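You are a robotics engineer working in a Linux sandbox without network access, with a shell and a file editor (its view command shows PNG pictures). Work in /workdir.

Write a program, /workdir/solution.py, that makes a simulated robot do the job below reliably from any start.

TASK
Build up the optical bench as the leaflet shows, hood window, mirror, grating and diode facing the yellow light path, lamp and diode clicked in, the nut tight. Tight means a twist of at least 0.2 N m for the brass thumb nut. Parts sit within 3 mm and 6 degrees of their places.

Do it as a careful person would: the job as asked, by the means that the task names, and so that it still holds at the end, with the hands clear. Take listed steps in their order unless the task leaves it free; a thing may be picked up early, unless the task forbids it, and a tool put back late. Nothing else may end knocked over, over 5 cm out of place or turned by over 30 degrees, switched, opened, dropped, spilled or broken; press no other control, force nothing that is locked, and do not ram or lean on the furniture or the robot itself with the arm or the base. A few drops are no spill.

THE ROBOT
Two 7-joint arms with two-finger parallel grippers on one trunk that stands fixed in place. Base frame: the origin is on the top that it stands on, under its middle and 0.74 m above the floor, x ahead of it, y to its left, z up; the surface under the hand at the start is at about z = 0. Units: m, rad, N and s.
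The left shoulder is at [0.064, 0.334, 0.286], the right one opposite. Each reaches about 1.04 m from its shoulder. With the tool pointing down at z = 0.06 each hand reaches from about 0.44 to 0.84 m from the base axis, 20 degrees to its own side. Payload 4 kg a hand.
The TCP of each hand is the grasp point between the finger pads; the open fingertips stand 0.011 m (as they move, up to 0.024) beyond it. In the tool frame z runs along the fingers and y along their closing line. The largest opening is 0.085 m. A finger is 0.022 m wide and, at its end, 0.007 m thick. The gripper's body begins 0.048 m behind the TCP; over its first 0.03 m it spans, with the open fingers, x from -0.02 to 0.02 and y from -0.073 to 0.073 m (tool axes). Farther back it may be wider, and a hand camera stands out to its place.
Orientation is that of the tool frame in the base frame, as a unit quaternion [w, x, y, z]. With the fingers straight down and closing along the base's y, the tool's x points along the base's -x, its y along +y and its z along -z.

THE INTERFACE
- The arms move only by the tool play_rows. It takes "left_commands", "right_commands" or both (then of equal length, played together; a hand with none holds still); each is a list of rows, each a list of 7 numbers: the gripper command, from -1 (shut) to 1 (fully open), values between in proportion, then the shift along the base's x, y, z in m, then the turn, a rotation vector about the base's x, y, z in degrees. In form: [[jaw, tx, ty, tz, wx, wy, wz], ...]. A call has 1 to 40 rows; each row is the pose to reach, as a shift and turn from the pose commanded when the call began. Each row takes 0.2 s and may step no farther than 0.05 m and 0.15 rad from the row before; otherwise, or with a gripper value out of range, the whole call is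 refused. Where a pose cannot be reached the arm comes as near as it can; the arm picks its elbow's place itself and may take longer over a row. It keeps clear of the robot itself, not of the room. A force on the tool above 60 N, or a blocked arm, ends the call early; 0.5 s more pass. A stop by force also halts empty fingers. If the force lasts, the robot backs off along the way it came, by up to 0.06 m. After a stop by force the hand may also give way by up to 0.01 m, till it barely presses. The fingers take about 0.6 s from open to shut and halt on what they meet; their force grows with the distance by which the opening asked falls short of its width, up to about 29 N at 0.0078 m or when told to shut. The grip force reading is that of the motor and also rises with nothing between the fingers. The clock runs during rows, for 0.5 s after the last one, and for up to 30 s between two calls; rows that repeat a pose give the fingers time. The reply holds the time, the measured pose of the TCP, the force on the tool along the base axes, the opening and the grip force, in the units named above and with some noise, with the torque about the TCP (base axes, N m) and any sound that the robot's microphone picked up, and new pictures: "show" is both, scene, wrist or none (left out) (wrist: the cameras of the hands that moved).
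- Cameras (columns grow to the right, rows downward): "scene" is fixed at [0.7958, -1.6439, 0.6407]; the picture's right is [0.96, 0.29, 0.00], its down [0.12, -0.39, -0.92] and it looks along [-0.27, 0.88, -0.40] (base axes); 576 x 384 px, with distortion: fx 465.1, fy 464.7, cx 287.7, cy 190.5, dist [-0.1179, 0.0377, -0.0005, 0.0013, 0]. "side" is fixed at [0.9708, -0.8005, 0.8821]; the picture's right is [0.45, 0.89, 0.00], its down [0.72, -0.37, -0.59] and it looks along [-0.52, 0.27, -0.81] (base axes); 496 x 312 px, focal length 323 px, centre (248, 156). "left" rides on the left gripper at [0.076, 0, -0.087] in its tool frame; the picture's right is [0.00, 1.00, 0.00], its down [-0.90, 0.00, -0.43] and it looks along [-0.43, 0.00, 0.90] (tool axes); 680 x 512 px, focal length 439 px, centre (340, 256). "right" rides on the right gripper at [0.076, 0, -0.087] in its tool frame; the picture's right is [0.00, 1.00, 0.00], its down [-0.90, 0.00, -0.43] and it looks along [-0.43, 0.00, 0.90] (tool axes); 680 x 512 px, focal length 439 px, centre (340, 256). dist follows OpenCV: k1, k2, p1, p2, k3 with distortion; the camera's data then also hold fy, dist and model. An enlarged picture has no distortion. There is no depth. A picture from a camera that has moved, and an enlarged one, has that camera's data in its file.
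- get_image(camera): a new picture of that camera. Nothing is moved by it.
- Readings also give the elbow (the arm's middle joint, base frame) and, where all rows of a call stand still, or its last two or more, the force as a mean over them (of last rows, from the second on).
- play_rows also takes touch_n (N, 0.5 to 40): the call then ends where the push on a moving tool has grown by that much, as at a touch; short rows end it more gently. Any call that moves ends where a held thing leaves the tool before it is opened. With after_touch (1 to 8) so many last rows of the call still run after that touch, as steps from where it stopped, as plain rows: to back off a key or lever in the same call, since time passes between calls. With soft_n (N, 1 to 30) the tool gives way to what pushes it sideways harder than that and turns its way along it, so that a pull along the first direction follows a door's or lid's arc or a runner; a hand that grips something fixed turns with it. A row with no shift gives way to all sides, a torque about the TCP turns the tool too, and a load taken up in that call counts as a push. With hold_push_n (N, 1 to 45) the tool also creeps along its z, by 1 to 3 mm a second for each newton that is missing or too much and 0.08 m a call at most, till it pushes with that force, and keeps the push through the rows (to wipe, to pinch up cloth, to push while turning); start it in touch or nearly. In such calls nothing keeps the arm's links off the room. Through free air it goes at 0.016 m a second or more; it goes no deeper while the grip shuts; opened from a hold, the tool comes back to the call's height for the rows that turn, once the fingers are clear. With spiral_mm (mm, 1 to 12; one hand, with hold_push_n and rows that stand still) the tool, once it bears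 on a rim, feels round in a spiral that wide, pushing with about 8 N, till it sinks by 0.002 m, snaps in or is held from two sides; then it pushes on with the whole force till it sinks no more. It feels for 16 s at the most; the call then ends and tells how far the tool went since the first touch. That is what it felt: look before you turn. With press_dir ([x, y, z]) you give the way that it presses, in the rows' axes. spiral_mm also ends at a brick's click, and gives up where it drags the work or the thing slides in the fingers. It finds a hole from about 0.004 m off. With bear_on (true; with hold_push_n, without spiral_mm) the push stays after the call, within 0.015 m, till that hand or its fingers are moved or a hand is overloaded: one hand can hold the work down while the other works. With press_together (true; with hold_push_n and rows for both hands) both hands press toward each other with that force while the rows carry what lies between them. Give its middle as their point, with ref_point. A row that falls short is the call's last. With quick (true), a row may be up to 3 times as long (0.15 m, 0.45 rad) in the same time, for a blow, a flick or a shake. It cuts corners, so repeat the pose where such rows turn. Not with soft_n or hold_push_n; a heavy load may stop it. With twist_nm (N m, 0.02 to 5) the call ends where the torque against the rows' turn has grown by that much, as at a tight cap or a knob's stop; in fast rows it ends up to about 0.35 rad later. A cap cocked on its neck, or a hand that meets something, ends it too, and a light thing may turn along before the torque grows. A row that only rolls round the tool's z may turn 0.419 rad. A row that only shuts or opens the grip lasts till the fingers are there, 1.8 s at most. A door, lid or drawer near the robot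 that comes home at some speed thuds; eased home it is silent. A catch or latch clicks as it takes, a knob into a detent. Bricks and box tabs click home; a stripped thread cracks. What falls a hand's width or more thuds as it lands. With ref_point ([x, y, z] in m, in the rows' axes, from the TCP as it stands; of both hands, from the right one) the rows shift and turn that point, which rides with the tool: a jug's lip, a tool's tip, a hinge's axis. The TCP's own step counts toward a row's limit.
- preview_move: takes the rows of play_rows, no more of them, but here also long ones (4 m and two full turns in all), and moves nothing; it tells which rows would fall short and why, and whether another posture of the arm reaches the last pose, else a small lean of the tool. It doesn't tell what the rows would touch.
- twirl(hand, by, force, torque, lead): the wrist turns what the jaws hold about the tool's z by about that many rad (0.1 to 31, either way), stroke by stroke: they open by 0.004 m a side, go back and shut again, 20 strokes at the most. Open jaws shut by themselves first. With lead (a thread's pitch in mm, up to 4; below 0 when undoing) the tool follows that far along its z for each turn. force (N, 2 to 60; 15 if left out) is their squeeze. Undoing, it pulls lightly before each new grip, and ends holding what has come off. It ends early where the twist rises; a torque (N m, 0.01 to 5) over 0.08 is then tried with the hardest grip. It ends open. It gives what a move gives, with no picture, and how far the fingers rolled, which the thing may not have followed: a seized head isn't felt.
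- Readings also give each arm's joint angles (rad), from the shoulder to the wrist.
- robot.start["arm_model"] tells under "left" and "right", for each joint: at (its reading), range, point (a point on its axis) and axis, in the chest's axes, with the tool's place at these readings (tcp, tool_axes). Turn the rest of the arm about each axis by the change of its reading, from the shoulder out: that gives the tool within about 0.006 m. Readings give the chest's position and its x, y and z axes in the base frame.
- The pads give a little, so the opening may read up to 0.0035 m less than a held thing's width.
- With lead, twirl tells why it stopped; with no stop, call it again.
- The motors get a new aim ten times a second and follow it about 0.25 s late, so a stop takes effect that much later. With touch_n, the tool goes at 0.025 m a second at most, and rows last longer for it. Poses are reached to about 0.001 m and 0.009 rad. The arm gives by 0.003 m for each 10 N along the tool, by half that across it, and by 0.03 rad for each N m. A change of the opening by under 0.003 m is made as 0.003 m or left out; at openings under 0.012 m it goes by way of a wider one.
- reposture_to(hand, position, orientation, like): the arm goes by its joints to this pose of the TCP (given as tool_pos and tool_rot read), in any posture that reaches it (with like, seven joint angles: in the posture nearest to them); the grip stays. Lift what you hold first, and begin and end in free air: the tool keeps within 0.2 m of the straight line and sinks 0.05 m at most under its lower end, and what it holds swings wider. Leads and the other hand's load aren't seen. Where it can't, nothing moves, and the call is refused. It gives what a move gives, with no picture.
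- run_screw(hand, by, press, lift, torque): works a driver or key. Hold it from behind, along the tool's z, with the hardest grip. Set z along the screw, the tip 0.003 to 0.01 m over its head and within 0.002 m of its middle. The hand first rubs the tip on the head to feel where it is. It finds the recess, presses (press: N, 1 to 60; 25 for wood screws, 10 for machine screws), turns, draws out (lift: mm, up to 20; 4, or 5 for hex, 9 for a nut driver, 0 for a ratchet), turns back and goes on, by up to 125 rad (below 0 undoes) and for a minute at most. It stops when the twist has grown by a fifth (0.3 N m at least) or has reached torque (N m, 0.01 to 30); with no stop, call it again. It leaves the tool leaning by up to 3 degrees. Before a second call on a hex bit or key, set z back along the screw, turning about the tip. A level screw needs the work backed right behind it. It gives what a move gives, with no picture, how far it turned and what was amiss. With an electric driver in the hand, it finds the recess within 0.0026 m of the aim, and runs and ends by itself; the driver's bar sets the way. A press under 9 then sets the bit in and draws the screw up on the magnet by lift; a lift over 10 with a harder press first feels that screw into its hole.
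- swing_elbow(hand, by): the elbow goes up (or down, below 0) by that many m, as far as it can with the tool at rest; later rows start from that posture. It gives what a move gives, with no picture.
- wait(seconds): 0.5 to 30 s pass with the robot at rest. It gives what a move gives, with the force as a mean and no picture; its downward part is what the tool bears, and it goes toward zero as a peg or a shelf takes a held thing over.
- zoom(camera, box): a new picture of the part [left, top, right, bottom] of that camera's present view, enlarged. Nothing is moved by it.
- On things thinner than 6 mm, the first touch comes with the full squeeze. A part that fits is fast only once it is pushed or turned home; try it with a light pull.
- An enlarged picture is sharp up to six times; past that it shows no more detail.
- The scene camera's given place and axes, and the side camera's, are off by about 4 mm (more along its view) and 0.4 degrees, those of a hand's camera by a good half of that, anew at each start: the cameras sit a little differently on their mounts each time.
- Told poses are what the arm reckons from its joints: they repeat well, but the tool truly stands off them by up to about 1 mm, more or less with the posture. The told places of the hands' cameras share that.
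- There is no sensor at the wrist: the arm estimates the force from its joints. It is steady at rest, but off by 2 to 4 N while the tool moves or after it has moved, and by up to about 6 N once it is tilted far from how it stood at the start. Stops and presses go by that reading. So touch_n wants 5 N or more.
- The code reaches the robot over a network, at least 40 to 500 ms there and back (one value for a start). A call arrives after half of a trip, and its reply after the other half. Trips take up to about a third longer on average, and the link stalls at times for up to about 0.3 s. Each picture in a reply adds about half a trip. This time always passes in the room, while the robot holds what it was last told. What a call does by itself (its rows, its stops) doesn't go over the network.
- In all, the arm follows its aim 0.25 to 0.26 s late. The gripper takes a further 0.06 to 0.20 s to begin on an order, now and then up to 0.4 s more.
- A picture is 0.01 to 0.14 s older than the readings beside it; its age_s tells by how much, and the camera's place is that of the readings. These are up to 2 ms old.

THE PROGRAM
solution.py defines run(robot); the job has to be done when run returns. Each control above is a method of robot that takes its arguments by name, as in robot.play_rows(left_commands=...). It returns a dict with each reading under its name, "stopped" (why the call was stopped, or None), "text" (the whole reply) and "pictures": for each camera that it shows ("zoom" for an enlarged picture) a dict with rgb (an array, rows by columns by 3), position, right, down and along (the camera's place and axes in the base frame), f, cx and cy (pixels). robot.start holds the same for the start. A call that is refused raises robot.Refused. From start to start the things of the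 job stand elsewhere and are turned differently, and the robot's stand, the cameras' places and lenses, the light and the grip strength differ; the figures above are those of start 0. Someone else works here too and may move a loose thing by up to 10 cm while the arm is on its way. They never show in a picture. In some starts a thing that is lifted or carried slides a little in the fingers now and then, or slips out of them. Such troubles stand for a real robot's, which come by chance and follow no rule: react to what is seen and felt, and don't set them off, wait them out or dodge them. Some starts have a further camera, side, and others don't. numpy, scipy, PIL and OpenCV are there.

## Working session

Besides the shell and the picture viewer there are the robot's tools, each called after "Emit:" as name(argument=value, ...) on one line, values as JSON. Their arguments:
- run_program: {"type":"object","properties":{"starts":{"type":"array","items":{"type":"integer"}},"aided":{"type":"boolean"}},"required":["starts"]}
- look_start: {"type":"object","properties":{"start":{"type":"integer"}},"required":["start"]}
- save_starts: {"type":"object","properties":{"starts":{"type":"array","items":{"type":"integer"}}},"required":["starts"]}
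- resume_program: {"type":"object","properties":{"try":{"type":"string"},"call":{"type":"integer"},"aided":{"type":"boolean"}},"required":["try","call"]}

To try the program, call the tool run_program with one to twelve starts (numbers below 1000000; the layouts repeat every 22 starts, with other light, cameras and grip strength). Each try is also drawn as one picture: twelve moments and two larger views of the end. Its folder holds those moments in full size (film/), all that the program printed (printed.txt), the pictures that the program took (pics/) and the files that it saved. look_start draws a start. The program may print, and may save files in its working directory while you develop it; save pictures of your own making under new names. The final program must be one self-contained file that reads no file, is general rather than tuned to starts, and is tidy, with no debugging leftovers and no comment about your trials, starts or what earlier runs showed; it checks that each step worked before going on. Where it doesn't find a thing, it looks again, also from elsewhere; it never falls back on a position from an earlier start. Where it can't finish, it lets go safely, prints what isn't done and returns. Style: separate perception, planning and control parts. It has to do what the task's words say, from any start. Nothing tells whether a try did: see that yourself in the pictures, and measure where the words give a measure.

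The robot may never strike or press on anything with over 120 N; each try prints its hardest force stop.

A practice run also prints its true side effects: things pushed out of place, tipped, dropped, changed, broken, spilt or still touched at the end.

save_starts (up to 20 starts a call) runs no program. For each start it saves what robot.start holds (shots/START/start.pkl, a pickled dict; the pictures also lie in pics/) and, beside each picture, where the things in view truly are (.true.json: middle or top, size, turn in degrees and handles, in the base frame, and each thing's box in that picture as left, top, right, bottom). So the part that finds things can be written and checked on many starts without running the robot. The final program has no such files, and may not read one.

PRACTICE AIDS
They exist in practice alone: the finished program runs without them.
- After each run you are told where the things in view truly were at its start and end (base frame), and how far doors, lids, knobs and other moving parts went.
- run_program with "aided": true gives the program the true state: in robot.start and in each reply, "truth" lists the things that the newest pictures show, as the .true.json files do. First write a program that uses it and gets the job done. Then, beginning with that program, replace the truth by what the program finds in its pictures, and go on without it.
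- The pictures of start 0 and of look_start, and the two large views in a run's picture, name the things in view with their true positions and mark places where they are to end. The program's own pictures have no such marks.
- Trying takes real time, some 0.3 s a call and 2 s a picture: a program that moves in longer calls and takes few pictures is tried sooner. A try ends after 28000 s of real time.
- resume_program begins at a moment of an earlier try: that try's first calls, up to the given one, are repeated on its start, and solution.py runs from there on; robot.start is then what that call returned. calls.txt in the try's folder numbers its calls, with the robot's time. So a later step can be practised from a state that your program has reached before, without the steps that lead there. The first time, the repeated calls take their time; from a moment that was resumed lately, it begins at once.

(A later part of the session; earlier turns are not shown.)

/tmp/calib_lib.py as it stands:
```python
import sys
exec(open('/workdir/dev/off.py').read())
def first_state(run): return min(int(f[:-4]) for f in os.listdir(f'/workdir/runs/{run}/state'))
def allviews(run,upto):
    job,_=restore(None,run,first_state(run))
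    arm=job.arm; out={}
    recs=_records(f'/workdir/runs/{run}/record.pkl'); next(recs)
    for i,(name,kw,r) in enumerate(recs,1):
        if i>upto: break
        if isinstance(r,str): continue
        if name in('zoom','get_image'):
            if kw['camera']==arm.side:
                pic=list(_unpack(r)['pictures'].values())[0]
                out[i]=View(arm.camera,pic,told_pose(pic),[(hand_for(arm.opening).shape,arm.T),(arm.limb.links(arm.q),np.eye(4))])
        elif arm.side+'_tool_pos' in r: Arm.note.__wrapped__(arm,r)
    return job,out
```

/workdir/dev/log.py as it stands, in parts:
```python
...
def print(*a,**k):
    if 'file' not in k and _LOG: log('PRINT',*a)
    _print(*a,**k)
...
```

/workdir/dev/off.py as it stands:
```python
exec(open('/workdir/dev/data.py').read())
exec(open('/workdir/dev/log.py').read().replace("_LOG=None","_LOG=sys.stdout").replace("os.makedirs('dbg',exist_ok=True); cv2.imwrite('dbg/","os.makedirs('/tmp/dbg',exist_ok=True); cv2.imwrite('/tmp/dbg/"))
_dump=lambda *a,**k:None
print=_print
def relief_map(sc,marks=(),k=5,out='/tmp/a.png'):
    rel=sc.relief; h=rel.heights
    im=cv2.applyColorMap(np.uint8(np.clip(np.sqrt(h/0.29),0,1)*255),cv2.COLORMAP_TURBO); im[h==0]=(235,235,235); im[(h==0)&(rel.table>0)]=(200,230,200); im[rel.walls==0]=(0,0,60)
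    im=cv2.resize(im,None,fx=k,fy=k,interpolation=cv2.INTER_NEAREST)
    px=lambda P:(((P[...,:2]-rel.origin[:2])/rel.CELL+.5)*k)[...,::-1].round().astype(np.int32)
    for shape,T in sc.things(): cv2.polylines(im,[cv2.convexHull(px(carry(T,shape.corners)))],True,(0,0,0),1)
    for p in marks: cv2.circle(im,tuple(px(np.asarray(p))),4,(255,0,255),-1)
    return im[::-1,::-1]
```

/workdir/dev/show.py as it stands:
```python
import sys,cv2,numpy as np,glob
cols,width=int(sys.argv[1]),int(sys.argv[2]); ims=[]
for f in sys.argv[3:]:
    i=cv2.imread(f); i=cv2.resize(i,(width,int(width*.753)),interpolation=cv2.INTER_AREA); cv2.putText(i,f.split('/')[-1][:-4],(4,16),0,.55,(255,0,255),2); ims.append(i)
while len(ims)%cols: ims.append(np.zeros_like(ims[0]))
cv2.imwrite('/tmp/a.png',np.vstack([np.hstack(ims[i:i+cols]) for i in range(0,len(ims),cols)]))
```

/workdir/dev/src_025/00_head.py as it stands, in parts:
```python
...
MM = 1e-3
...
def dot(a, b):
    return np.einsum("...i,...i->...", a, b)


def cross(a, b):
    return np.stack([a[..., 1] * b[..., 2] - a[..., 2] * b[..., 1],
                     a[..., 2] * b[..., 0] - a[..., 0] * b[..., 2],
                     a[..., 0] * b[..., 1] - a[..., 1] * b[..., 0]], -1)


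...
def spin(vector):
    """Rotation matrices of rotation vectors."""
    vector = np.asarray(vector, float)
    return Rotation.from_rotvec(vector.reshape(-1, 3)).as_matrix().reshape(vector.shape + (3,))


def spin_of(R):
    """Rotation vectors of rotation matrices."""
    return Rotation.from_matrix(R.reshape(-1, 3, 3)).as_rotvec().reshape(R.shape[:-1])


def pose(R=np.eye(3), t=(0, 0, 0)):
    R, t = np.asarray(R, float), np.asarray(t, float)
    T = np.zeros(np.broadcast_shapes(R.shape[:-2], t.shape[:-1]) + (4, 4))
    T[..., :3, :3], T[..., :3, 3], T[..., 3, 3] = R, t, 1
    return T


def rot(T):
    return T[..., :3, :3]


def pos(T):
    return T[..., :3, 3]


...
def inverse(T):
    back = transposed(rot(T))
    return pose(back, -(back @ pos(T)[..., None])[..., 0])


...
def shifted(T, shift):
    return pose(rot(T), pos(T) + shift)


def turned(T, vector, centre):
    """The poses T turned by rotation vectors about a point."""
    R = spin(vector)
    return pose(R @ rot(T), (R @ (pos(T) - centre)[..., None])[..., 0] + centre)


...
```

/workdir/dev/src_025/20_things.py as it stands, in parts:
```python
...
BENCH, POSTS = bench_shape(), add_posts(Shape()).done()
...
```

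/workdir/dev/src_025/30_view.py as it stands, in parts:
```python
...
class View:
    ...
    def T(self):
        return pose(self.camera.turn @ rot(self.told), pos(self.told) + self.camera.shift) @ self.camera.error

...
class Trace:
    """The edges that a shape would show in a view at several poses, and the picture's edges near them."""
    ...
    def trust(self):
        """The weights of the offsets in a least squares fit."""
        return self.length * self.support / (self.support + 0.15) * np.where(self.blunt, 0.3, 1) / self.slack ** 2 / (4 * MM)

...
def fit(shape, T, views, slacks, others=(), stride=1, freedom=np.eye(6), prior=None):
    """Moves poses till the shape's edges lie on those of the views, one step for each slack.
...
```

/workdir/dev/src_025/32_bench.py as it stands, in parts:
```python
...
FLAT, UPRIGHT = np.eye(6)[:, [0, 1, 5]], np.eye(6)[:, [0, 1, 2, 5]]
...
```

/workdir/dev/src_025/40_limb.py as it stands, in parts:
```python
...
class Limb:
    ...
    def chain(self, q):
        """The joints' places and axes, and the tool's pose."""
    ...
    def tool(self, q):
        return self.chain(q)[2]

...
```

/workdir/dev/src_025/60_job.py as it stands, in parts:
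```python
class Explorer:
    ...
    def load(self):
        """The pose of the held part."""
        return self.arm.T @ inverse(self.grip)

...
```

```bash
cd /workdir; cat > /tmp/c4.py <<'EOF'
exec(open('/tmp/calib_lib.py').read())
run=sys.argv[1]; upto=int(sys.argv[2])
job,V=allviews(run,upto)
cam=job.arm.camera; B0=job.scene.bench; E0=cam.error.copy(); S0,R0=cam.shift.copy(),cam.turn.copy()
views=[v for v in V.values() if _es(BENCH,B0[None],[v],.5*MM)[1][0]>.3]
F0={id(v):v.f for v in views}; C0={id(v):v.centre.copy() for v in views}
def solve(views,base=False,focal=False,tilt=False):
    bench=B0.copy(); cam.error=E0.copy(); cam.shift,cam.turn=S0.copy(),R0.copy(); k=0; wb=np.zeros(3)
    sig=np.array([1,1,5*MM,1]+[3*MM]*3+[.01]*3+[.01 if base else 1e-7]*3+[.02 if focal else 1e-7]+[.01 if tilt else 1e-7]*2)
    prior=np.diag(1/sig**2)
    for slack in np.array([4,4,3,3,2,2,1.5,1,1,.7,.5,.5,.4,.4])*MM:
        for v in views: v.f=F0[id(v)]*(1+k)
        state=np.concatenate([[0,0,bench[2,3],0],pos(cam.error),spin_of(rot(cam.error)),wb,[k],0*wb[:2]])
        H,pull=prior.copy(),-prior@state
        for view in views:
            trace,eye=Trace(BENCH,bench[None],view,slack),view.T
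            rel=trace.points-pos(eye); lateral=rel-np.outer(rel@eye[:3,2],eye[:3,2])
            J=np.hstack([trace.push,cross(trace.points-pos(bench),trace.push)[:,2:],-trace.push@rot(eye),-cross(rel,trace.push)@rot(eye),
                         -cross(rel,trace.push),dot(lateral,trace.push)[:,None],cross(trace.points-pos(bench),trace.push)[:,:2]])
            w=.2*trace.trust()[:,None]*J
            H,pull=H+w.T@J,pull+w.T@trace.offset
        step=np.linalg.solve(H,pull)
        bench=shifted(turned(bench,np.array([step[14],step[15],step[3]]),pos(bench)),step[:3])
        cam.error=cam.error@pose(spin(step[7:10]),step[4:7]); wb=wb+step[10:13]; cam.turn=spin(wb)@R0; k+=step[13]
    f,d=_es(BENCH,bench[None],views,.5*MM)
    print('base' if base else '    ','focal' if focal else '     ','tilt' if tilt else '    ','share %.2f'%(f[0]/d[0]),pos(cam.error)*1e3,np.degrees(spin_of(rot(cam.error))),'wb',np.degrees(wb),'k %.4f'%k,'bench',pos(bench)*1e3,np.degrees(np.cross(Z,bench[:3,2])))
print(run,len(views))
for o in ({},dict(base=True),dict(focal=True),dict(tilt=True),dict(base=True,focal=True,tilt=True)): solve(views,**o)
EOF
OMP_NUM_THREADS=1 python3 /tmp/c4.py 025_start53 135; OMP_NUM_THREADS=1 python3 /tmp/c4.py 025_start57 135;  OMP_NUM_THREADS=1 python3 /tmp/c4.py 025_start60 135
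```

```text
025_start53 33
                share 0.51 [-0.41  2.72 -0.81] [0.32 0.14 0.08] wb [-0.  0.  0.] k -0.0000 bench [ 493.33 -646.59    0.79] [ 0. -0.  0.]
base            share 0.63 [-0.14  2.43  0.07] [ 0.27 -0.01  0.3 ] wb [-0.31  0.18  0.37] k 0.0000 bench [ 492.51 -648.37    0.68] [-0.  0.  0.]
     focal      share 0.53 [-0.37  2.91  3.38] [0.37 0.12 0.07] wb [-0.  0.  0.] k -0.0119 bench [ 493.38 -646.59    0.66] [ 0. -0.  0.]
           tilt share 0.52 [-0.37  2.76 -0.71] [0.33 0.13 0.08] wb [-0.  0.  0.] k -0.0000 bench [ 493.3  -646.53    0.68] [ 0.26  0.02 -0.  ]
base focal tilt share 0.63 [-0.21  2.27 -0.2 ] [0.24 0.   0.32] wb [-0.34  0.19  0.38] k 0.0010 bench [ 492.38 -648.57    0.82] [-0.32  0.23  0.  ]
025_start57 16
                share 0.56 [-0.86 -3.3   4.76] [-0.4  -0.21  0.04] wb [0. 0. 0.] k -0.0000 bench [464.82 534.53  -1.37] [-0. -0.  0.]
base            share 0.57 [-0.35 -3.56  4.28] [-0.43 -0.28  0.14] wb [0.14 0.05 0.09] k -0.0000 bench [464.5  535.68  -1.37] [-0. -0.  0.]
     focal      share 0.56 [-0.7  -3.04  5.59] [-0.37 -0.22  0.05] wb [0. 0. 0.] k -0.0035 bench [464.9  534.54  -1.17] [-0. -0.  0.]
           tilt share 0.56 [-0.92 -3.59  4.77] [-0.43 -0.2   0.07] wb [0. 0. 0.] k -0.0000 bench [464.94 534.45  -1.51] [-0.17 -0.25  0.  ]
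base focal tilt share 0.58 [-0.41 -3.75  4.46] [-0.45 -0.28  0.17] wb [0.13 0.02 0.11] k -0.0005 bench [464.74 535.59  -1.38] [-0.03 -0.21  0.  ]
025_start60 26
                share 0.60 [-2.24 -0.96  0.85] [ 0.16  0.25 -0.07] wb [-0.  0.  0.] k -0.0000 bench [431.25 571.08   0.04] [-0.  0.  0.]
base            share 0.62 [-2.14 -0.95  0.84] [0.16 0.18 0.01] wb [-0.05 -0.02  0.13] k -0.0000 bench [431.28 570.92   0.03] [-0. -0.  0.]
     focal      share 0.60 [-2.24 -0.96  0.88] [ 0.16  0.25 -0.07] wb [-0.  0.  0.] k -0.0001 bench [431.25 571.09   0.04] [-0.  0.  0.]
           tilt share 0.60 [-2.23 -0.96  0.84] [ 0.16  0.25 -0.07] wb [-0.  0.  0.] k -0.0000 bench [431.25 571.09   0.04] [ 0.01  0.02 -0.  ]
base focal tilt share 0.62 [-2.15 -0.92  1.1 ] [0.16 0.18 0.02] wb [-0.05 -0.02  0.14] k -0.0009 bench [431.25 570.91   0.06] [-0.02 -0.01  0.  ]
```

```bash
cd /workdir; sed -i 's/^\(\s*\)out\[i\]=View(\(.*\))$/\1out[i]=View(\2); out[i].q=arm.q.copy()/' /tmp/calib_lib.py; cat > /tmp/c5.py <<'EOF'
exec(open('/tmp/calib_lib.py').read())
run=sys.argv[1]; upto=int(sys.argv[2])
job,V=allviews(run,upto)
cam=job.arm.camera; B0=job.scene.bench; E0=cam.error.copy(); limb=job.arm.limb
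views=[v for v in V.values() if _es(BENCH,B0[None],[v],.5*MM)[1][0]>.3]
T0={id(v):v.told.copy() for v in views}
def solve(views,sj,test=None):
    bench=B0.copy(); cam.error=E0.copy(); dq=np.zeros(7)
    sig=np.array([1,1,2*MM,1]+[3*MM]*3+[.01]*3+list(sj))
    prior=np.diag(1/sig**2)
    def apply(vs):
        for v in vs: v.told=limb.tool(v.q+dq)@inverse(limb.tool(v.q))@T0[id(v)]
    for slack in np.array([4,4,3,3,2,2,1.5,1,1,.7,.5,.5,.4,.4])*MM:
        apply(views)
        state=np.concatenate([[0,0,bench[2,3],0],pos(cam.error),spin_of(rot(cam.error)),dq])
        H,pull=prior.copy(),-prior@state
        for view in views:
            trace,eye=Trace(BENCH,bench[None],view,slack),view.T
            rel=trace.points-pos(eye); places,axes,_=limb.chain(view.q)
            Jq=-dot(cross(axes[None],trace.points[:,None]-places[None]),trace.push[:,None])
            J=np.hstack([trace.push,cross(trace.points-pos(bench),trace.push)[:,2:],-trace.push@rot(eye),-cross(rel,trace.push)@rot(eye),Jq])
            w=.2*trace.trust()[:,None]*J
            H,pull=H+w.T@J,pull+w.T@trace.offset
        step=np.linalg.solve(H,pull)
        bench=shifted(turned(bench,step[3]*Z,pos(bench)),step[:3])
        cam.error=cam.error@pose(spin(step[7:10]),step[4:7]); dq=dq+step[10:]
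    apply(test or views)
    f,d=_es(BENCH,bench[None],test or views,.5*MM)
    print('share %.2f'%(f[0]/d[0]),pos(cam.error)*1e3,np.degrees(spin_of(rot(cam.error))),'dq mrad',dq*1e3,'bench',pos(bench)*1e3)
    return bench
print(run,len(views))
solve(views,[1e-7]*7); b=solve(views,[1e-7]+[.005]*5+[1e-7])
for v in views:
    T=fit(BENCH,b[None],[v],np.array([4,3,2,1.3,.8,.5,.4])*MM,freedom=FLAT)
    f,d=_es(BENCH,T,[v],.5*MM); f0,d0=_es(BENCH,b[None],[v],.5*MM)
    if len(sys.argv)>3: print('dist %.2f f %.0f'%(np.linalg.norm(pos(v.T)-pos(b)),v.f),'due %.2f share %.2f -> %.2f'%(d[0],f0[0]/d0[0],f[0]/d[0]),mm(pos(T[0])-pos(b)),'%.2f'%np.degrees(spin_of(rot(T[0])@rot(b).T)[2]),v.q)
EOF
OMP_NUM_THREADS=1 python3 /tmp/c5.py 025_start53 135 v; OMP_NUM_THREADS=1 python3 /tmp/c5.py 025_start57 135;  OMP_NUM_THREADS=1 python3 /tmp/c5.py 025_start60 135
```

```text
025_start53 33
share 0.51 [-0.41  2.72 -0.8 ] [0.32 0.14 0.08] dq mrad [ 0. -0.  0. -0.  0. -0.  0.] bench [ 493.33 -646.59    0.79]
share 0.70 [0.07 1.64 0.8 ] [0.17 0.07 0.13] dq mrad [ 0.   -2.67 -2.68 -0.16  4.93 -0.82 -0.  ] bench [ 494.26 -647.84    1.09]
dist 0.46 f 487 due 2.07 share 0.80 -> 0.81 [0.1 0.  0. ] -0.05 [-0.48  0.27  0.01  1.46  0.24  1.33 -1.69]
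dist 0.50 f 439 due 2.03 share 0.64 -> 0.67 [ 0.4 -0.1  0. ] -0.06 [-1.02  0.4   0.03  1.26 -0.1   1.62 -1.77]
dist 0.47 f 439 due 2.04 share 0.73 -> 0.75 [0.2 0.2 0. ] -0.05 [-0.17  0.64  0.02  1.04  0.62  1.44 -1.19]
dist 0.57 f 439 due 1.80 share 0.65 -> 0.65 [ 0.2  0.2 -0. ] -0.04 [-0.08  0.44 -0.05  1.2  -0.01  1.4   1.38]
dist 0.56 f 439 due 1.83 share 0.63 -> 0.66 [0.3 0.1 0. ] 0.02 [-0.36 -0.1   0.01  1.85  0.09  1.44  2.59]
dist 0.49 f 439 due 1.05 share 0.76 -> 0.78 [-0.2 -0.2 -0. ] -0.03 [-1.11  0.81  0.03  0.8  -0.76  1.37  1.66]
dist 0.46 f 439 due 1.92 share 0.79 -> 0.82 [ 0.2 -0.   0. ] -0.02 [-0.37  0.63  0.01  0.87 -0.04  1.51 -0.59]
dist 0.55 f 439 due 1.77 share 0.58 -> 0.58 [-0.2 -0.1  0. ] -0.12 [-1.51  0.57  0.04  1.14 -0.61  1.48 -1.49]
dist 0.61 f 439 due 1.80 share 0.54 -> 0.56 [-0.4  0.   0. ] -0.06 [-1.29  0.14  0.09  1.59 -0.01  1.42 -1.74]
dist 0.21 f 1094 due 0.33 share 0.44 -> 0.40 [-2.2  3.   0. ] -2.48 [-1.13  1.1  -0.01  1.38 -1.07  1.43  2.35]
dist 0.25 f 624 due 1.16 share 0.74 -> 0.78 [0.2 0.1 0. ] -0.06 [-0.69  0.6  -0.04  1.66 -0.32  0.72  2.24]
dist 0.32 f 741 due 1.30 share 0.73 -> 0.65 [0.3 0.3 0. ] -0.40 [-0.47  0.87  0.01  0.96 -0.07  1.34  1.35]
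dist 0.27 f 778 due 0.93 share 0.69 -> 0.73 [0.  0.2 0. ] -0.09 [-0.93  0.79 -0.01  1.37 -0.74  1.14  0.77]
dist 0.26 f 1148 due 0.49 share 0.62 -> 0.62 [-0.  0.  0.] -0.09 [-0.48  0.78 -0.    1.31  0.    1.05  0.91]
dist 0.29 f 661 due 1.35 share 0.82 -> 0.82 [-0.1  0.1  0. ] -0.06 [-0.48  0.84  0.01  1.05  0.05  1.33  0.82]
dist 0.33 f 812 due 1.50 share 0.71 -> 0.77 [ 0.3 -0.2  0. ] -0.06 [-0.    0.55 -0.01  1.77  0.71  1.    0.87]
dist 0.35 f 961 due 1.15 share 0.75 -> 0.81 [0.  0.3 0. ] -0.06 [-0.63  0.21 -0.01  1.94 -0.09  0.6   1.25]
dist 0.27 f 1145 due 0.66 share 0.74 -> 0.75 [0.  0.2 0. ] -0.11 [-0.27  0.73  0.03  1.47  0.32  0.92  0.22]
dist 0.24 f 1154 due 0.52 share 0.68 -> 0.76 [0.2 0.2 0. ] -0.09 [-0.29  0.76 -0.01  1.42  0.33  0.97 -1.15]
dist 0.32 f 760 due 1.44 share 0.79 -> 0.82 [-0.2  0.   0. ] -0.00 [-0.15  0.83  0.04  1.11  0.39  1.38 -1.13]
dist 0.26 f 751 due 0.86 share 0.71 -> 0.80 [-0.3 -0.1 -0. ] 0.05 [-0.46  0.62  0.04  1.41 -0.04  1.12 -1.41]
dist 0.26 f 937 due 0.86 share 0.76 -> 0.76 [ 0.1 -0.   0. ] 0.06 [-0.93  0.73 -0.    1.39 -0.37  1.05 -1.01]
dist 0.22 f 1140 due 0.37 share 0.80 -> 0.80 [ 0. -0.  0.] 0.04 [-0.45  0.86  0.02  1.15  0.01  1.21 -1.6 ]
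dist 0.29 f 892 due 1.02 share 0.77 -> 0.79 [ 0.1 -0.2  0. ] 0.10 [-0.56  0.72  0.    1.24  0.19  1.2  -1.65]
dist 0.29 f 713 due 1.25 share 0.82 -> 0.83 [-0.1  0.   0. ] 0.02 [-0.25  0.67  0.    1.47  0.45  0.89 -1.32]
dist 0.36 f 995 due 1.13 share 0.79 -> 0.80 [-0.1  0.   0. ] 0.01 [-0.01  0.27  0.05  2.04  0.76  0.76 -2.  ]
dist 0.20 f 1132 due 0.35 share 0.74 -> 0.76 [-0.1 -0.2  0. ] 0.05 [-0.53  0.82 -0.01  1.24 -0.08  1.11 -2.08]
dist 0.27 f 1158 due 0.53 share 0.47 -> 0.73 [-0.7 -0.5  0. ] 0.01 [-0.46  0.86 -0.03  1.15  0.07  1.21  1.52]
dist 0.21 f 1136 due 0.37 share 0.74 -> 0.76 [-0.  -0.2  0. ] 0.04 [-0.43  0.79  0.06  1.28 -0.03  1.07 -2.16]
dist 0.23 f 1140 due 0.49 share 0.61 -> 0.75 [-0.4 -0.1  0. ] 0.06 [-0.37  0.72  0.02  1.46  0.15  0.9  -1.16]
dist 0.25 f 1160 due 0.46 share 0.56 -> 0.65 [-0.4 -0.3  0. ] 0.06 [-0.41  0.68 -0.04  1.55  0.22  0.8   2.16]
dist 0.25 f 1140 due 0.45 share 0.57 -> 0.71 [-0.5 -0.1  0. ] 0.10 [-0.47  0.58  0.02  1.78 -0.01  0.5   1.92]
dist 0.25 f 1130 due 0.46 share 0.57 -> 0.71 [-0.5 -0.2  0. ] 0.10 [-0.5   0.59 -0.01  1.76 -0.02  0.53  1.94]
025_start57 16
share 0.56 [-0.86 -3.27  4.76] [-0.39 -0.21  0.04] dq mrad [ 0.  0. -0.  0.  0.  0.  0.] bench [464.82 534.53  -1.35]
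share 0.57 [-0.27 -2.72  4.63] [-0.36 -0.25  0.1 ] dq mrad [ 0.    2.67 -0.48  0.64  0.25 -0.68  0.  ] bench [464.38 533.99  -1.82]
025_start60 26
share 0.60 [-2.24 -0.96  0.85] [ 0.16  0.25 -0.07] dq mrad [ 0.  0. -0.  0. -0.  0. -0.] bench [431.25 571.08   0.04]
share 0.62 [-2.16 -0.6   0.52] [ 0.2   0.22 -0.05] dq mrad [ 0.    2.06 -1.37 -0.66 -0.7   0.35 -0.  ] bench [431.47 570.2   -0.18]
```

```bash
cd /workdir; cat > /tmp/c6.py <<'EOF'
exec(open('/tmp/calib_lib.py').read())
def study(run):
    n0=first_state(run)
    job,V=allviews(run,170)
    cam=job.arm.camera; B0=job.scene.bench; E0=cam.error.copy(); limb=job.arm.limb
    V={i:v for i,v in V.items() if i<=n0 or _es(BENCH,B0[None],[v],.5*MM)[1][0]>.45}
    T0={id(v):v.told.copy() for v in V.values()}
    ov=[v for i,v in V.items() if i<=n0]; later=[v for i,v in V.items() if i>n0]
    def solve(views,sj,sz=1*MM,gain=.2):
        bench=B0.copy(); cam.error=np.eye(4); dq=np.zeros(7)
        prior=np.diag(1/np.array([1,1,sz,1]+[3*MM]*3+[.01]*3+list(sj))**2)
        def apply(vs):
            for v in vs: v.told=limb.tool(v.q+dq)@inverse(limb.tool(v.q))@T0[id(v)]
        for slack in np.array([4,4,3,3,2,2,1,1,.7,.5,.5,.4])*MM:
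            apply(views)
            state=np.concatenate([[0,0,bench[2,3],0],pos(cam.error),spin_of(rot(cam.error)),dq])
            H,pull=prior.copy(),-prior@state
            for view in views:
                trace,eye=Trace(BENCH,bench[None],view,slack),view.T
                rel=trace.points-pos(eye); places,axes,_=limb.chain(view.q)
                Jq=-dot(cross(axes[None],trace.points[:,None]-places[None]),trace.push[:,None])
                J=np.hstack([trace.push,cross(trace.points-pos(bench),trace.push)[:,2:],-trace.push@rot(eye),-cross(rel,trace.push)@rot(eye),Jq])
                w=gain*trace.trust()[:,None]*J
                H,pull=H+w.T@J,pull+w.T@trace.offset
            step=np.linalg.solve(H,pull)
            bench=shifted(turned(bench,step[3]*Z,pos(bench)),step[:3])
            cam.error=cam.error@pose(spin(step[7:10]),step[4:7]); dq=dq+step[10:]
        apply(V.values())
        offs=[]
        for v in later[:14]:
            T=fit(BENCH,bench[None],[v],np.array([3,2,1.3,.8,.5,.4])*MM,freedom=FLAT)
            f,d=_es(BENCH,T,[v],.5*MM)
            if f[0]/d[0]>.45: offs.append(pos(T[0])-pos(bench))
        offs=np.linalg.norm(np.array(offs).reshape(-1,3),axis=1)*1e3
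        f,d=_es(BENCH,bench[None],ov,.5*MM)
        tool=np.array([pos(limb.tool(v.q+dq))-pos(limb.tool(v.q)) for v in later])*1e3
        print('   ov %.2f'%(f[0]/d[0]),'n%2d med %.2f p80 %.2f'%(len(offs),*(np.percentile(offs,[50,80]) if len(offs) else (0,0))),pos(cam.error)*1e3,np.degrees(spin_of(rot(cam.error))),'dq',(dq*1e3).round(1)[1:6],'bz %.1f'%(bench[2,3]*1e3),'tool',tool.mean(0).round(1),tool.std(0).round(1),flush=True)
    print(run,len(ov),len(later))
    solve(ov,[1e-7]*7)
    solve(ov,[1e-7]+[.003]*5+[1e-7])
for run in sys.argv[1:]:
    try: study(run)
    except Exception as e: print(run,'ERR',e)
EOF
(OMP_NUM_THREADS=1 python3 /tmp/c6.py $(cd runs; ls -d 025_*) > /tmp/o1.txt &) ; OMP_NUM_THREADS=1 python3 /tmp/c6.py $(cd runs; ls -d 021_*) > /tmp/o2.txt; sleep 5; cat /tmp/o1.txt /tmp/o2.txt
```

```text
025_start52 11 19
   ov 0.70 n13 med 0.53 p80 0.80 [-0.95  0.7   0.55] [ 0.14 -0.14 -0.16] dq [ 0.  0.  0. -0.  0.] bz 0.2 tool [-0.  0. -0.] [0. 0. 0.]
   ov 0.71 n13 med 1.02 p80 1.30 [-1.59  0.7   0.07] [ 0.1  -0.04 -0.12] dq [ 2.8  1.2 -0.9 -0.8  0.3] bz 0.2 tool [-0.2 -0.3 -1.1] [0.1 0.1 0.1]
025_start53 11 29
   ov 0.56 n14 med 2.32 p80 2.81 [-4.54  1.91 -0.05] [0.22 0.56 0.01] dq [-0.  0. -0.  0. -0.] bz -0.0 tool [ 0. -0.  0.] [0. 0. 0.]
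   ov 0.70 n14 med 0.46 p80 0.53 [-0.37  1.26  1.15] [0.14 0.12 0.15] dq [-0.7 -0.6 -0.2  4.5 -1.4] bz -0.1 tool [ 0.2 -0.8  0.5] [0.5 0.3 0.3]
025_start57 11 13
   ov 0.52 n13 med 2.27 p80 2.89 [ 2.78 -1.98  3.69] [-0.29 -0.61  0.05] dq [ 0. -0.  0. -0.  0.] bz -0.9 tool [-0. -0. -0.] [0. 0. 0.]
   ov 0.52 n13 med 0.46 p80 0.79 [-1.16 -3.07  4.13] [-0.39 -0.15 -0.03] dq [ 0.9 -1.5  1.1  0.7  0.5] bz -0.7 tool [-0.3 -1.1 -0.3] [0.2 0.3 0.2]
025_start60 11 18
   ov 0.64 n12 med 0.70 p80 1.12 [-3.73 -0.65  0.67] [ 0.23  0.41 -0.06] dq [ 0. -0.  0. -0.  0.] bz -0.1 tool [-0. -0. -0.] [0. 0. 0.]
   ov 0.65 n12 med 0.60 p80 0.69 [-3.53 -0.7   0.63] [ 0.2   0.37 -0.01] dq [ 4.4 -1.6 -1.1 -0.6 -0. ] bz -1.3 tool [ 0.3 -0.8 -1.6] [0.1 0.1 0.2]
025_start68 11 15
   ov 0.66 n 9 med 3.29 p80 3.82 [ 2.39 -0.49  0.39] [ 0.01  0.24 -0.02] dq [-0. -0. -0.  0. -0.] bz -0.1 tool [ 0. -0.  0.] [0. 0. 0.]
   ov 0.67 n 9 med 3.39 p80 3.83 [ 2.38 -0.55  0.41] [ 0.01  0.24 -0.02] dq [ 0.5 -0.4 -0.3  0.1  0. ] bz -0.2 tool [ 0.2  0.1 -0.2] [0. 0. 0.]
025_start69 11 23
   ov 0.60 n14 med 1.09 p80 2.05 [-2.22 -3.09  2.45] [0.07 0.07 0.14] dq [ 0. -0.  0. -0.  0.] bz -0.7 tool [-0.  0. -0.] [0. 0. 0.]
   ov 0.65 n14 med 0.32 p80 0.55 [-1.62 -2.16  1.38] [0.27 0.   0.05] dq [ 1.8 -0.8 -0.9 -2.7  2.4] bz -0.4 tool [ 0.   1.  -0.5] [0.5 0.3 0.2]
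025_start73 11 24
   ov 0.68 n14 med 0.22 p80 0.32 [ 1.45 -0.4  -0.81] [ 0.1  -0.02  0.13] dq [ 0. -0.  0. -0.  0.] bz 0.4 tool [ 0.  0. -0.] [0. 0. 0.]
   ov 0.68 n14 med 0.27 p80 0.38 [ 1.36 -0.03 -0.91] [ 0.14 -0.01  0.12] dq [ 2.4  0.1 -1.2 -0.3  0.4] bz -0.3 tool [ 0.2 -0.1 -0.7] [0.1 0.1 0.2]
025_start81 14 12
   ov 0.62 n10 med 0.23 p80 0.45 [ 2.44 -0.83 -0.8 ] [-0.1   0.03  0.04] dq [-0.  0. -0. -0. -0.] bz 0.1 tool [0. 0. 0.] [0. 0. 0.]
   ov 0.62 n 9 med 0.36 p80 0.62 [ 2.19 -0.98 -0.19] [-0.11  0.08  0.  ] dq [-0.6 -0.6 -0.8 -0.6  0.7] bz -0.3 tool [0.1 0.3 0.3] [0.2 0.1 0.1]
021_start42 11 12
   ov 0.60 n12 med 0.18 p80 0.32 [0.41 0.13 0.3 ] [-0.07 -0.02 -0.11] dq [0. 0. 0. 0. 0.] bz -0.1 tool [-0.  0. -0.] [0. 0. 0.]
   ov 0.61 n12 med 0.61 p80 1.03 [0.78 0.52 0.2 ] [-0.04 -0.07 -0.09] dq [ 0.9  0.9  1.3  0.6 -0.8] bz -0.4 tool [-0.8  0.1 -0.9] [0.1 0.3 0.1]
021_start43 11 18
   ov 0.70 n13 med 0.37 p80 0.45 [-0.51 -1.18  1.76] [-0.01  0.09 -0.03] dq [0. 0. 0. 0. 0.] bz -0.3 tool [-0.  0. -0.] [0. 0. 0.]
   ov 0.71 n12 med 0.25 p80 0.41 [-0.14 -0.53  1.42] [ 0.05  0.03 -0.03] dq [ 1.7  1.1 -1.4  0.2  1.4] bz -0.0 tool [-0.3 -0.4 -0.5] [0.2 0.1 0.1]
021_start44 11 18
   ov 0.64 n14 med 0.52 p80 0.64 [-1.19  0.21 -0.98] [-0.29 -0.09 -0.11] dq [-0. -0. -0.  0. -0.] bz 0.4 tool [ 0. -0.  0.] [0. 0. 0.]
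   ov 0.65 n14 med 0.62 p80 0.82 [-1.25 -0.08 -0.86] [-0.32 -0.08 -0.1 ] dq [ 1.  -1.2 -1.   0.4  0.4] bz 0.1 tool [ 0.4  0.3 -0.2] [0.1 0.1 0.1]
021_start45 11 15
   ov 0.68 n14 med 0.89 p80 1.14 [-3.16  0.52 -1.09] [ 0.01  0.16 -0.02] dq [0. 0. 0. 0. 0.] bz 0.3 tool [-0. -0. -0.] [0. 0. 0.]
   ov 0.69 n14 med 0.30 p80 0.40 [-2.08  0.48 -1.24] [ 0.    0.01 -0.02] dq [-0.1  0.   0.   0.9 -0. ] bz 0.3 tool [-0.1 -0.1  0. ] [0.1 0.1 0.1]
021_start48 11 15
   ov 0.69 n12 med 0.57 p80 1.02 [ 0.41  0.52 -3.19] [-0.24 -0.15  0.05] dq [ 0.  0.  0. -0.  0.] bz -0.7 tool [-0.  0. -0.] [0. 0. 0.]
   ov 0.70 n13 med 0.34 p80 1.49 [-0.21  0.6  -3.55] [-0.26 -0.06  0.05] dq [ 0.2 -0.6 -0.1 -0.8  1.1] bz 0.2 tool [0.1 0.3 0. ] [0.3 0.2 0.2]
021_start49 11 16
   ov 0.59 n13 med 0.61 p80 1.02 [-0.25 -1.84 -0.66] [ 0.06 -0.2  -0.  ] dq [-0.  0. -0.  0. -0.] bz -0.5 tool [ 0. -0.  0.] [0. 0. 0.]
   ov 0.59 n13 med 0.59 p80 1.04 [-0.13 -2.21 -0.49] [ 0.03 -0.23  0.02] dq [-0.6  1.1  0.9  0.3 -1. ] bz -0.9 tool [-0.2 -0.4  0. ] [0.2 0.2 0.1]
021_start50 11 18
   ov 0.66 n14 med 1.31 p80 1.44 [1.48 1.03 2.29] [ 0.17 -0.18 -0.18] dq [-0. -0. -0. -0. -0.] bz 0.1 tool [0. 0. 0.] [0. 0. 0.]
   ov 0.68 n14 med 0.26 p80 0.42 [1.21 0.25 3.44] [ 0.09 -0.13 -0.27] dq [-1.4 -0.4  1.1 -1.4 -2.2] bz -0.6 tool [0.4 0.4 0.2] [0.2 0.2 0.1]
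021_start54 11 9
   ov 0.64 n 9 med 0.32 p80 0.50 [-1.02  0.1   0.62] [-0.26  0.2  -0.33] dq [-0. -0. -0. -0. -0.] bz 0.3 tool [ 0. -0.  0.] [0. 0. 0.]
   ov 0.64 n 9 med 0.20 p80 0.32 [-1.6   0.26  0.52] [-0.26  0.29 -0.32] dq [ 1.8 -1.8 -1.8 -0.1  0.9] bz 0.3 tool [ 0.7  0.7 -0.4] [0.2 0.1 0.2]
```

```bash
cd /workdir; cat > /tmp/b.py <<'EOF'
import pickle,glob,os,numpy as np
np.set_printoptions(precision=1,suppress=True,linewidth=200)
for r in sorted(glob.glob('/workdir/runs/0*/state')):
    fs=sorted(os.listdir(r),key=lambda f:int(f[:-4]))
    if len(fs)<30: continue
    ds=[pickle.load(open(r+'/'+f,'rb')) for f in fs]
    P=np.array([d['bench'][:3,3] for d in ds])*1e3
    j=np.linalg.norm(np.diff(P,axis=0),axis=1)
    cj=[max([np.linalg.norm(a[1][:3,3]-b[1][:3,3]) for a,b in zip(sorted(d['caddies'],key=lambda c:c[0]),sorted(e['caddies'],key=lambda c:c[0]))] or [0])*1e3 for d,e in zip(ds,ds[1:])]
    print(r.split('/')[3],'total',P[-1]-P[0],'max jump %.1f at %s'%(j.max(),fs[j.argmax()+1]),'caddy %.0f'%max(cj))
EOF
python3 /tmp/b.py; grep -c CHANGED runs/0*/log.txt | grep -v ':0'
```

```text
012_start0 total [ 0.3  1.  -0.1] max jump 0.8 at 059.pkl caddy 0
016_start22 total [-1.3  0.1  0.2] max jump 1.6 at 288.pkl caddy 0
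016_start23 total [-0.1 -0.9 -0.3] max jump 2.8 at 106.pkl caddy 0
016_start24 total [ 0.2 -0.3  0.1] max jump 1.0 at 198.pkl caddy 0
016_start25 total [-0.1  0.3 -0.2] max jump 0.7 at 112.pkl caddy 1
016_start26 total [ 0.3 -0.1 -0.7] max jump 1.1 at 338.pkl caddy 0
016_start27 total [-0.9 -0.7  0.3] max jump 2.4 at 268.pkl caddy 0
016_start28 total [ 0.  -0.7 -0.3] max jump 1.8 at 111.pkl caddy 1
016_start29 total [-19.8 -10.9  -0.7] max jump 22.6 at 585.pkl caddy 2
017_start30 total [-73.5   3.9   0.9] max jump 72.1 at 092.pkl caddy 1
017_start32 total [-0.1 -0.1 -0.2] max jump 1.4 at 272.pkl caddy 0
017_start35 total [ 0.3 -0.2 -0.5] max jump 1.4 at 295.pkl caddy 0
017_start37 total [-0.4  1.6  0.9] max jump 2.2 at 170.pkl caddy 0
017_start38 total [0.5 0.1 0.2] max jump 1.3 at 215.pkl caddy 0
017_start46 total [ 0.4 -0.5 -0.9] max jump 2.4 at 194.pkl caddy 0
017_start47 total [-0.8 -0.4  0.2] max jump 0.7 at 099.pkl caddy 0
017_start51 total [-0.2 -0.4  0.3] max jump 0.9 at 485.pkl caddy 0
018_start31 total [-0.4  0.5  0.4] max jump 0.9 at 141.pkl caddy 0
018_start33 total [-0.2 -0.7 -0.8] max jump 3.3 at 236.pkl caddy 0
018_start34 total [ 0.1 -0.1 -0.4] max jump 1.1 at 296.pkl caddy 1
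018_start36 total [-1.3  0.6  0.4] max jump 1.8 at 126.pkl caddy 0
018_start39 total [-0.4  0.1 -0.2] max jump 1.3 at 143.pkl caddy 0
018_start40 total [ 0.   0.5 -0.2] max jump 1.2 at 127.pkl caddy 0
018_start41 total [-0.2 -0.1  0.2] max jump 0.5 at 403.pkl caddy 0
018_start59 total [-0.8 -0.2 -0.2] max jump 1.1 at 561.pkl caddy 0
021_start42 total [-0.2 -0.1  0.4] max jump 1.0 at 224.pkl caddy 0
021_start43 total [-0.3  0.1  0.1] max jump 1.1 at 161.pkl caddy 0
021_start44 total [-0.7 -0.1 -0.2] max jump 0.6 at 279.pkl caddy 0
021_start45 total [-0.6 -0.3  0.3] max jump 1.6 at 121.pkl caddy 0
021_start48 total [ 0.2 -0.5  0.6] max jump 0.7 at 377.pkl caddy 0
021_start49 total [-0.9 -0.6  0.3] max jump 2.0 at 126.pkl caddy 1
021_start50 total [ 0.4 -0.1 -0. ] max jump 1.1 at 308.pkl caddy 0
021_start54 total [-0.1  0.5 -0.3] max jump 1.2 at 196.pkl caddy 0
025_start52 total [-0.6 -0.6  0.5] max jump 1.1 at 389.pkl caddy 0
025_start53 total [-0.5  2.   1.2] max jump 7.3 at 944.pkl caddy 0
025_start57 total [ 0.4 -0.9  0.6] max jump 4.2 at 258.pkl caddy 0
025_start60 total [-0.6 -0.  -0.3] max jump 1.9 at 079.pkl caddy 0
025_start68 total [-3.   0.8  0.4] max jump 3.8 at 081.pkl caddy 0
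025_start69 total [-0.4 -0.4 -0.3] max jump 1.8 at 326.pkl caddy 1
025_start73 total [-0.2 -0.7 -0. ] max jump 0.9 at 499.pkl caddy 0
025_start81 total [-0.2 -0.5 -0.1] max jump 0.8 at 415.pkl caddy 0
runs/016_start24/log.txt:1
runs/016_start29/log.txt:1
```

```bash
cd /workdir; OMP_NUM_THREADS=1 python3 /tmp/c5.py 025_start68 170 v; grep -n "bench\|press" runs/025_start68/log.txt | head -20
```

```text
025_start68 27
share 0.50 [ 5.36  0.42 -0.34] [ 0.1  -0.1  -0.03] dq mrad [-0. -0.  0.  0.  0.  0. -0.] bench [ 491.68 -585.19    0.41]
share 0.51 [ 4.03 -0.61  0.23] [-0.04  0.07 -0.05] dq mrad [ 0.   -5.95 -0.94 -5.29  0.32  7.65  0.  ] bench [ 492.   -584.81    4.89]
dist 0.46 f 487 due 2.06 share 0.69 -> 0.74 [ 0.3 -0.1  0. ] 0.03 [-0.33  0.21  0.03  1.54  0.25  1.34 -1.81]
dist 0.53 f 439 due 1.90 share 0.56 -> 0.59 [-0.2  0.3  0. ] 0.22 [-0.91 -0.26  0.02  2.   -0.13  1.21 -1.73]
dist 0.47 f 439 due 2.07 share 0.74 -> 0.75 [0.  0.2 0. ] -0.04 [-0.06  0.62  0.02  1.07  0.61  1.48 -1.28]
dist 0.45 f 439 due 2.08 share 0.67 -> 0.72 [ 0.  -0.4  0. ] 0.09 [-0.71  0.47  0.    1.13  0.03  1.57 -0.62]
dist 0.57 f 439 due 1.79 share 0.52 -> 0.57 [0.7 0.1 0. ] 0.30 [ 0.05  0.45 -0.03  1.19  0.    1.4   1.26]
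dist 0.54 f 439 due 0.95 share 0.63 -> 0.72 [-0.4  0.4  0. ] 0.33 [-0.73  0.83  0.03  0.55  0.09  1.43 -0.71]
dist 0.59 f 439 due 1.79 share 0.52 -> 0.52 [-0.7  0.   0. ] 0.02 [ 0.34 -0.02 -0.15  1.82  0.32  1.35  1.46]
dist 0.49 f 439 due 2.08 share 0.72 -> 0.73 [ 0.1 -0.1  0. ] 0.11 [-0.21 -0.16  0.01  1.91  0.03  1.15  0.36]
dist 0.55 f 439 due 0.32 share 0.59 -> 0.75 [-0.6 -0.6  0. ] 0.33 [-0.31  0.89  0.04  0.45 -0.05  1.4   0.19]
dist 0.61 f 439 due 1.38 share 0.54 -> 0.54 [ 0.2 -0.5  0. ] -0.17 [-1.2   0.48  0.04  1.14  0.08  1.52 -0.96]
dist 0.51 f 439 due 1.51 share 0.76 -> 0.76 [ 0.  -0.1  0. ] 0.07 [-0.12  0.62 -0.01  0.88  0.01  1.48 -0.54]
dist 0.12 f 648 due 0.52 share 0.23 -> 0.77 [ 4.3 -3.6  0. ] -0.54 [-0.27  0.72  0.02  1.93  1.04  0.77  0.76]
dist 0.11 f 648 due 0.56 share 0.28 -> 0.71 [ 4.7 -3.3  0. ] -0.37 [-0.26  0.75  0.03  1.93  1.07  0.74  0.72]
dist 0.11 f 648 due 0.55 share 0.28 -> 0.72 [ 4.6 -3.3  0. ] -0.39 [-0.26  0.75  0.03  1.93  1.07  0.74  0.72]
dist 0.17 f 976 due 0.47 share 0.44 -> 0.75 [ 1.1 -1.8  0. ] -2.38 [-0.13  0.66  0.01  1.98  1.01  0.84  0.69]
dist 0.29 f 645 due 0.34 share 0.09 -> 0.18 [-4. -2.  0.] -0.19 [-0.42  0.99  0.03  0.94 -0.02  1.21 -0.07]
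dist 0.23 f 735 due 0.58 share 0.32 -> 0.73 [-1.2 -0.6  0. ] -1.73 [-0.74  0.56 -0.04  1.66  0.02  0.92  2.01]
dist 0.22 f 753 due 0.62 share 0.36 -> 0.71 [-1.1 -0.5  0. ] -1.70 [-0.74  0.58 -0.04  1.67  0.02  0.89  2.01]
dist 0.23 f 986 due 0.57 share 0.32 -> 0.53 [-1.2 -0.5  0. ] -1.64 [-0.73  0.57 -0.03  1.66  0.02  0.92  2.01]
dist 0.21 f 696 due 0.82 share 0.28 -> 0.41 [-0.9  1.1  0. ] -0.95 [-0.31  0.84  0.    1.26  0.4   1.38  1.28]
dist 0.27 f 871 due 1.06 share 0.32 -> 0.69 [-0.8  1.4  0. ] -2.15 [ 0.05  0.72 -0.02  1.68  0.7   1.22  1.74]
dist 0.33 f 930 due 0.85 share 0.20 -> 0.65 [-2.5 -0.8  0. ] -1.89 [-0.34  0.16  0.06  1.98  0.32  0.84  0.59]
dist 0.17 f 676 due 0.96 share 0.34 -> 0.48 [-0.3 -0.3 -0. ] -1.43 [-0.53  0.65 -0.03  1.76  0.22  0.75  1.4 ]
dist 0.16 f 678 due 0.96 share 0.39 -> 0.57 [-0.4 -0.8  0. ] -1.72 [-0.53  0.67 -0.02  1.76  0.22  0.71  1.39]
dist 0.21 f 978 due 0.97 share 0.37 -> 0.61 [-0.9 -0.6  0. ] -1.78 [-0.52  0.58 -0.05  1.72  0.21  0.86  1.4 ]
dist 0.18 f 682 due 0.97 share 0.35 -> 0.66 [-2.8  0.6  0. ] -1.65 [-0.49  0.65  0.02  1.75 -0.02  0.75 -1.57]
dist 0.17 f 682 due 0.85 share 0.36 -> 0.62 [-2.6  0.6  0. ] -1.66 [-0.49  0.67  0.02  1.76 -0.02  0.71 -1.57]
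41:[65]  bench True s0.77 [ 0.  -0.5  0.3] -0.08deg z0.2
44:[67]  bench True s0.74 [0.3 0.  0.1] 0.06deg z0.2
47:[71]  bench True s0.74 [-0.  0.  0.] -0.01deg z0.3
51:[78]   press True went [ 0.   0.1 -1.1] F [9.4, 10.7, 5.0]
53:[81]  bench True s0.83 [-3.5  1.5 -0. ] -1.81deg z0.2
85:[118]  bench True s0.83 [-0.3 -0.3 -0. ] -0.01deg z0.2
88:[120]  bench True s0.83 [ 0.1  0.1 -0. ] -0.00deg z0.2
91:[125]  bench True s0.80 [ 0.   0.  -0.1] -0.03deg z0.1
94:[132]  bench True s0.83 [-0.2  0.1 -0.1] 0.01deg z-0.0
109:[144]  bench True s0.81 [ 0.2 -0.2 -0.1] 0.05deg z-0.1
112:[146]  bench True s0.79 [-0.  -0.   0.2] 0.01deg z0.1
115:[151]  bench True s0.83 [-0.1  0.1 -0.2] -0.06deg z-0.2
131:[164]  bench True s0.83 [-0.   0.4  0.3] 0.07deg z0.1
134:[166]  bench True s0.82 [ 0.2 -0.   0.2] -0.06deg z0.3
137:[171]  bench True s0.83 [-0.2  0.1 -0. ] 0.03deg z0.3
190:[229]  bench True s0.80 [ 0.2 -0.1 -0.1] 0.05deg z0.2
193:[231]  bench True s0.80 [ 0.1  0.2 -0.1] 0.04deg z0.1
196:[236]  bench True s0.82 [-0.2 -0.3  0.2] -0.05deg z0.4
211:[249]  bench True s0.78 [-0.3 -0.1 -0.3] -0.04deg z0.0
214:[251]  bench True s0.79 [-0.  -0.2 -0.1] -0.01deg z-0.0
```

```bash
cd /workdir/runs/025_start53; ls dbg | head -20; python3 ../../dev/show.py 3 600 dbg/033_* dbg/039_* dbg/042_* dbg/044_* dbg/046_* dbg/048_* dbg/061_* dbg/068_review0* dbg/068_review1*
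```

```text
033_follow_lamp.jpg
039_held.jpg
042_held.jpg
044_held.jpg
046_held.jpg
048_held.jpg
061_follow_lamp.jpg
068_review0.jpg
068_review1.jpg
068_review2.jpg
071_follow_lamp.jpg
084_review0.jpg
084_review1.jpg
084_review2.jpg
087_follow_lamp.jpg
089_follow_lamp.jpg
1003_held.jpg
1007_held.jpg
1010_follow_cell.jpg
1014_follow_nut.jpg
```

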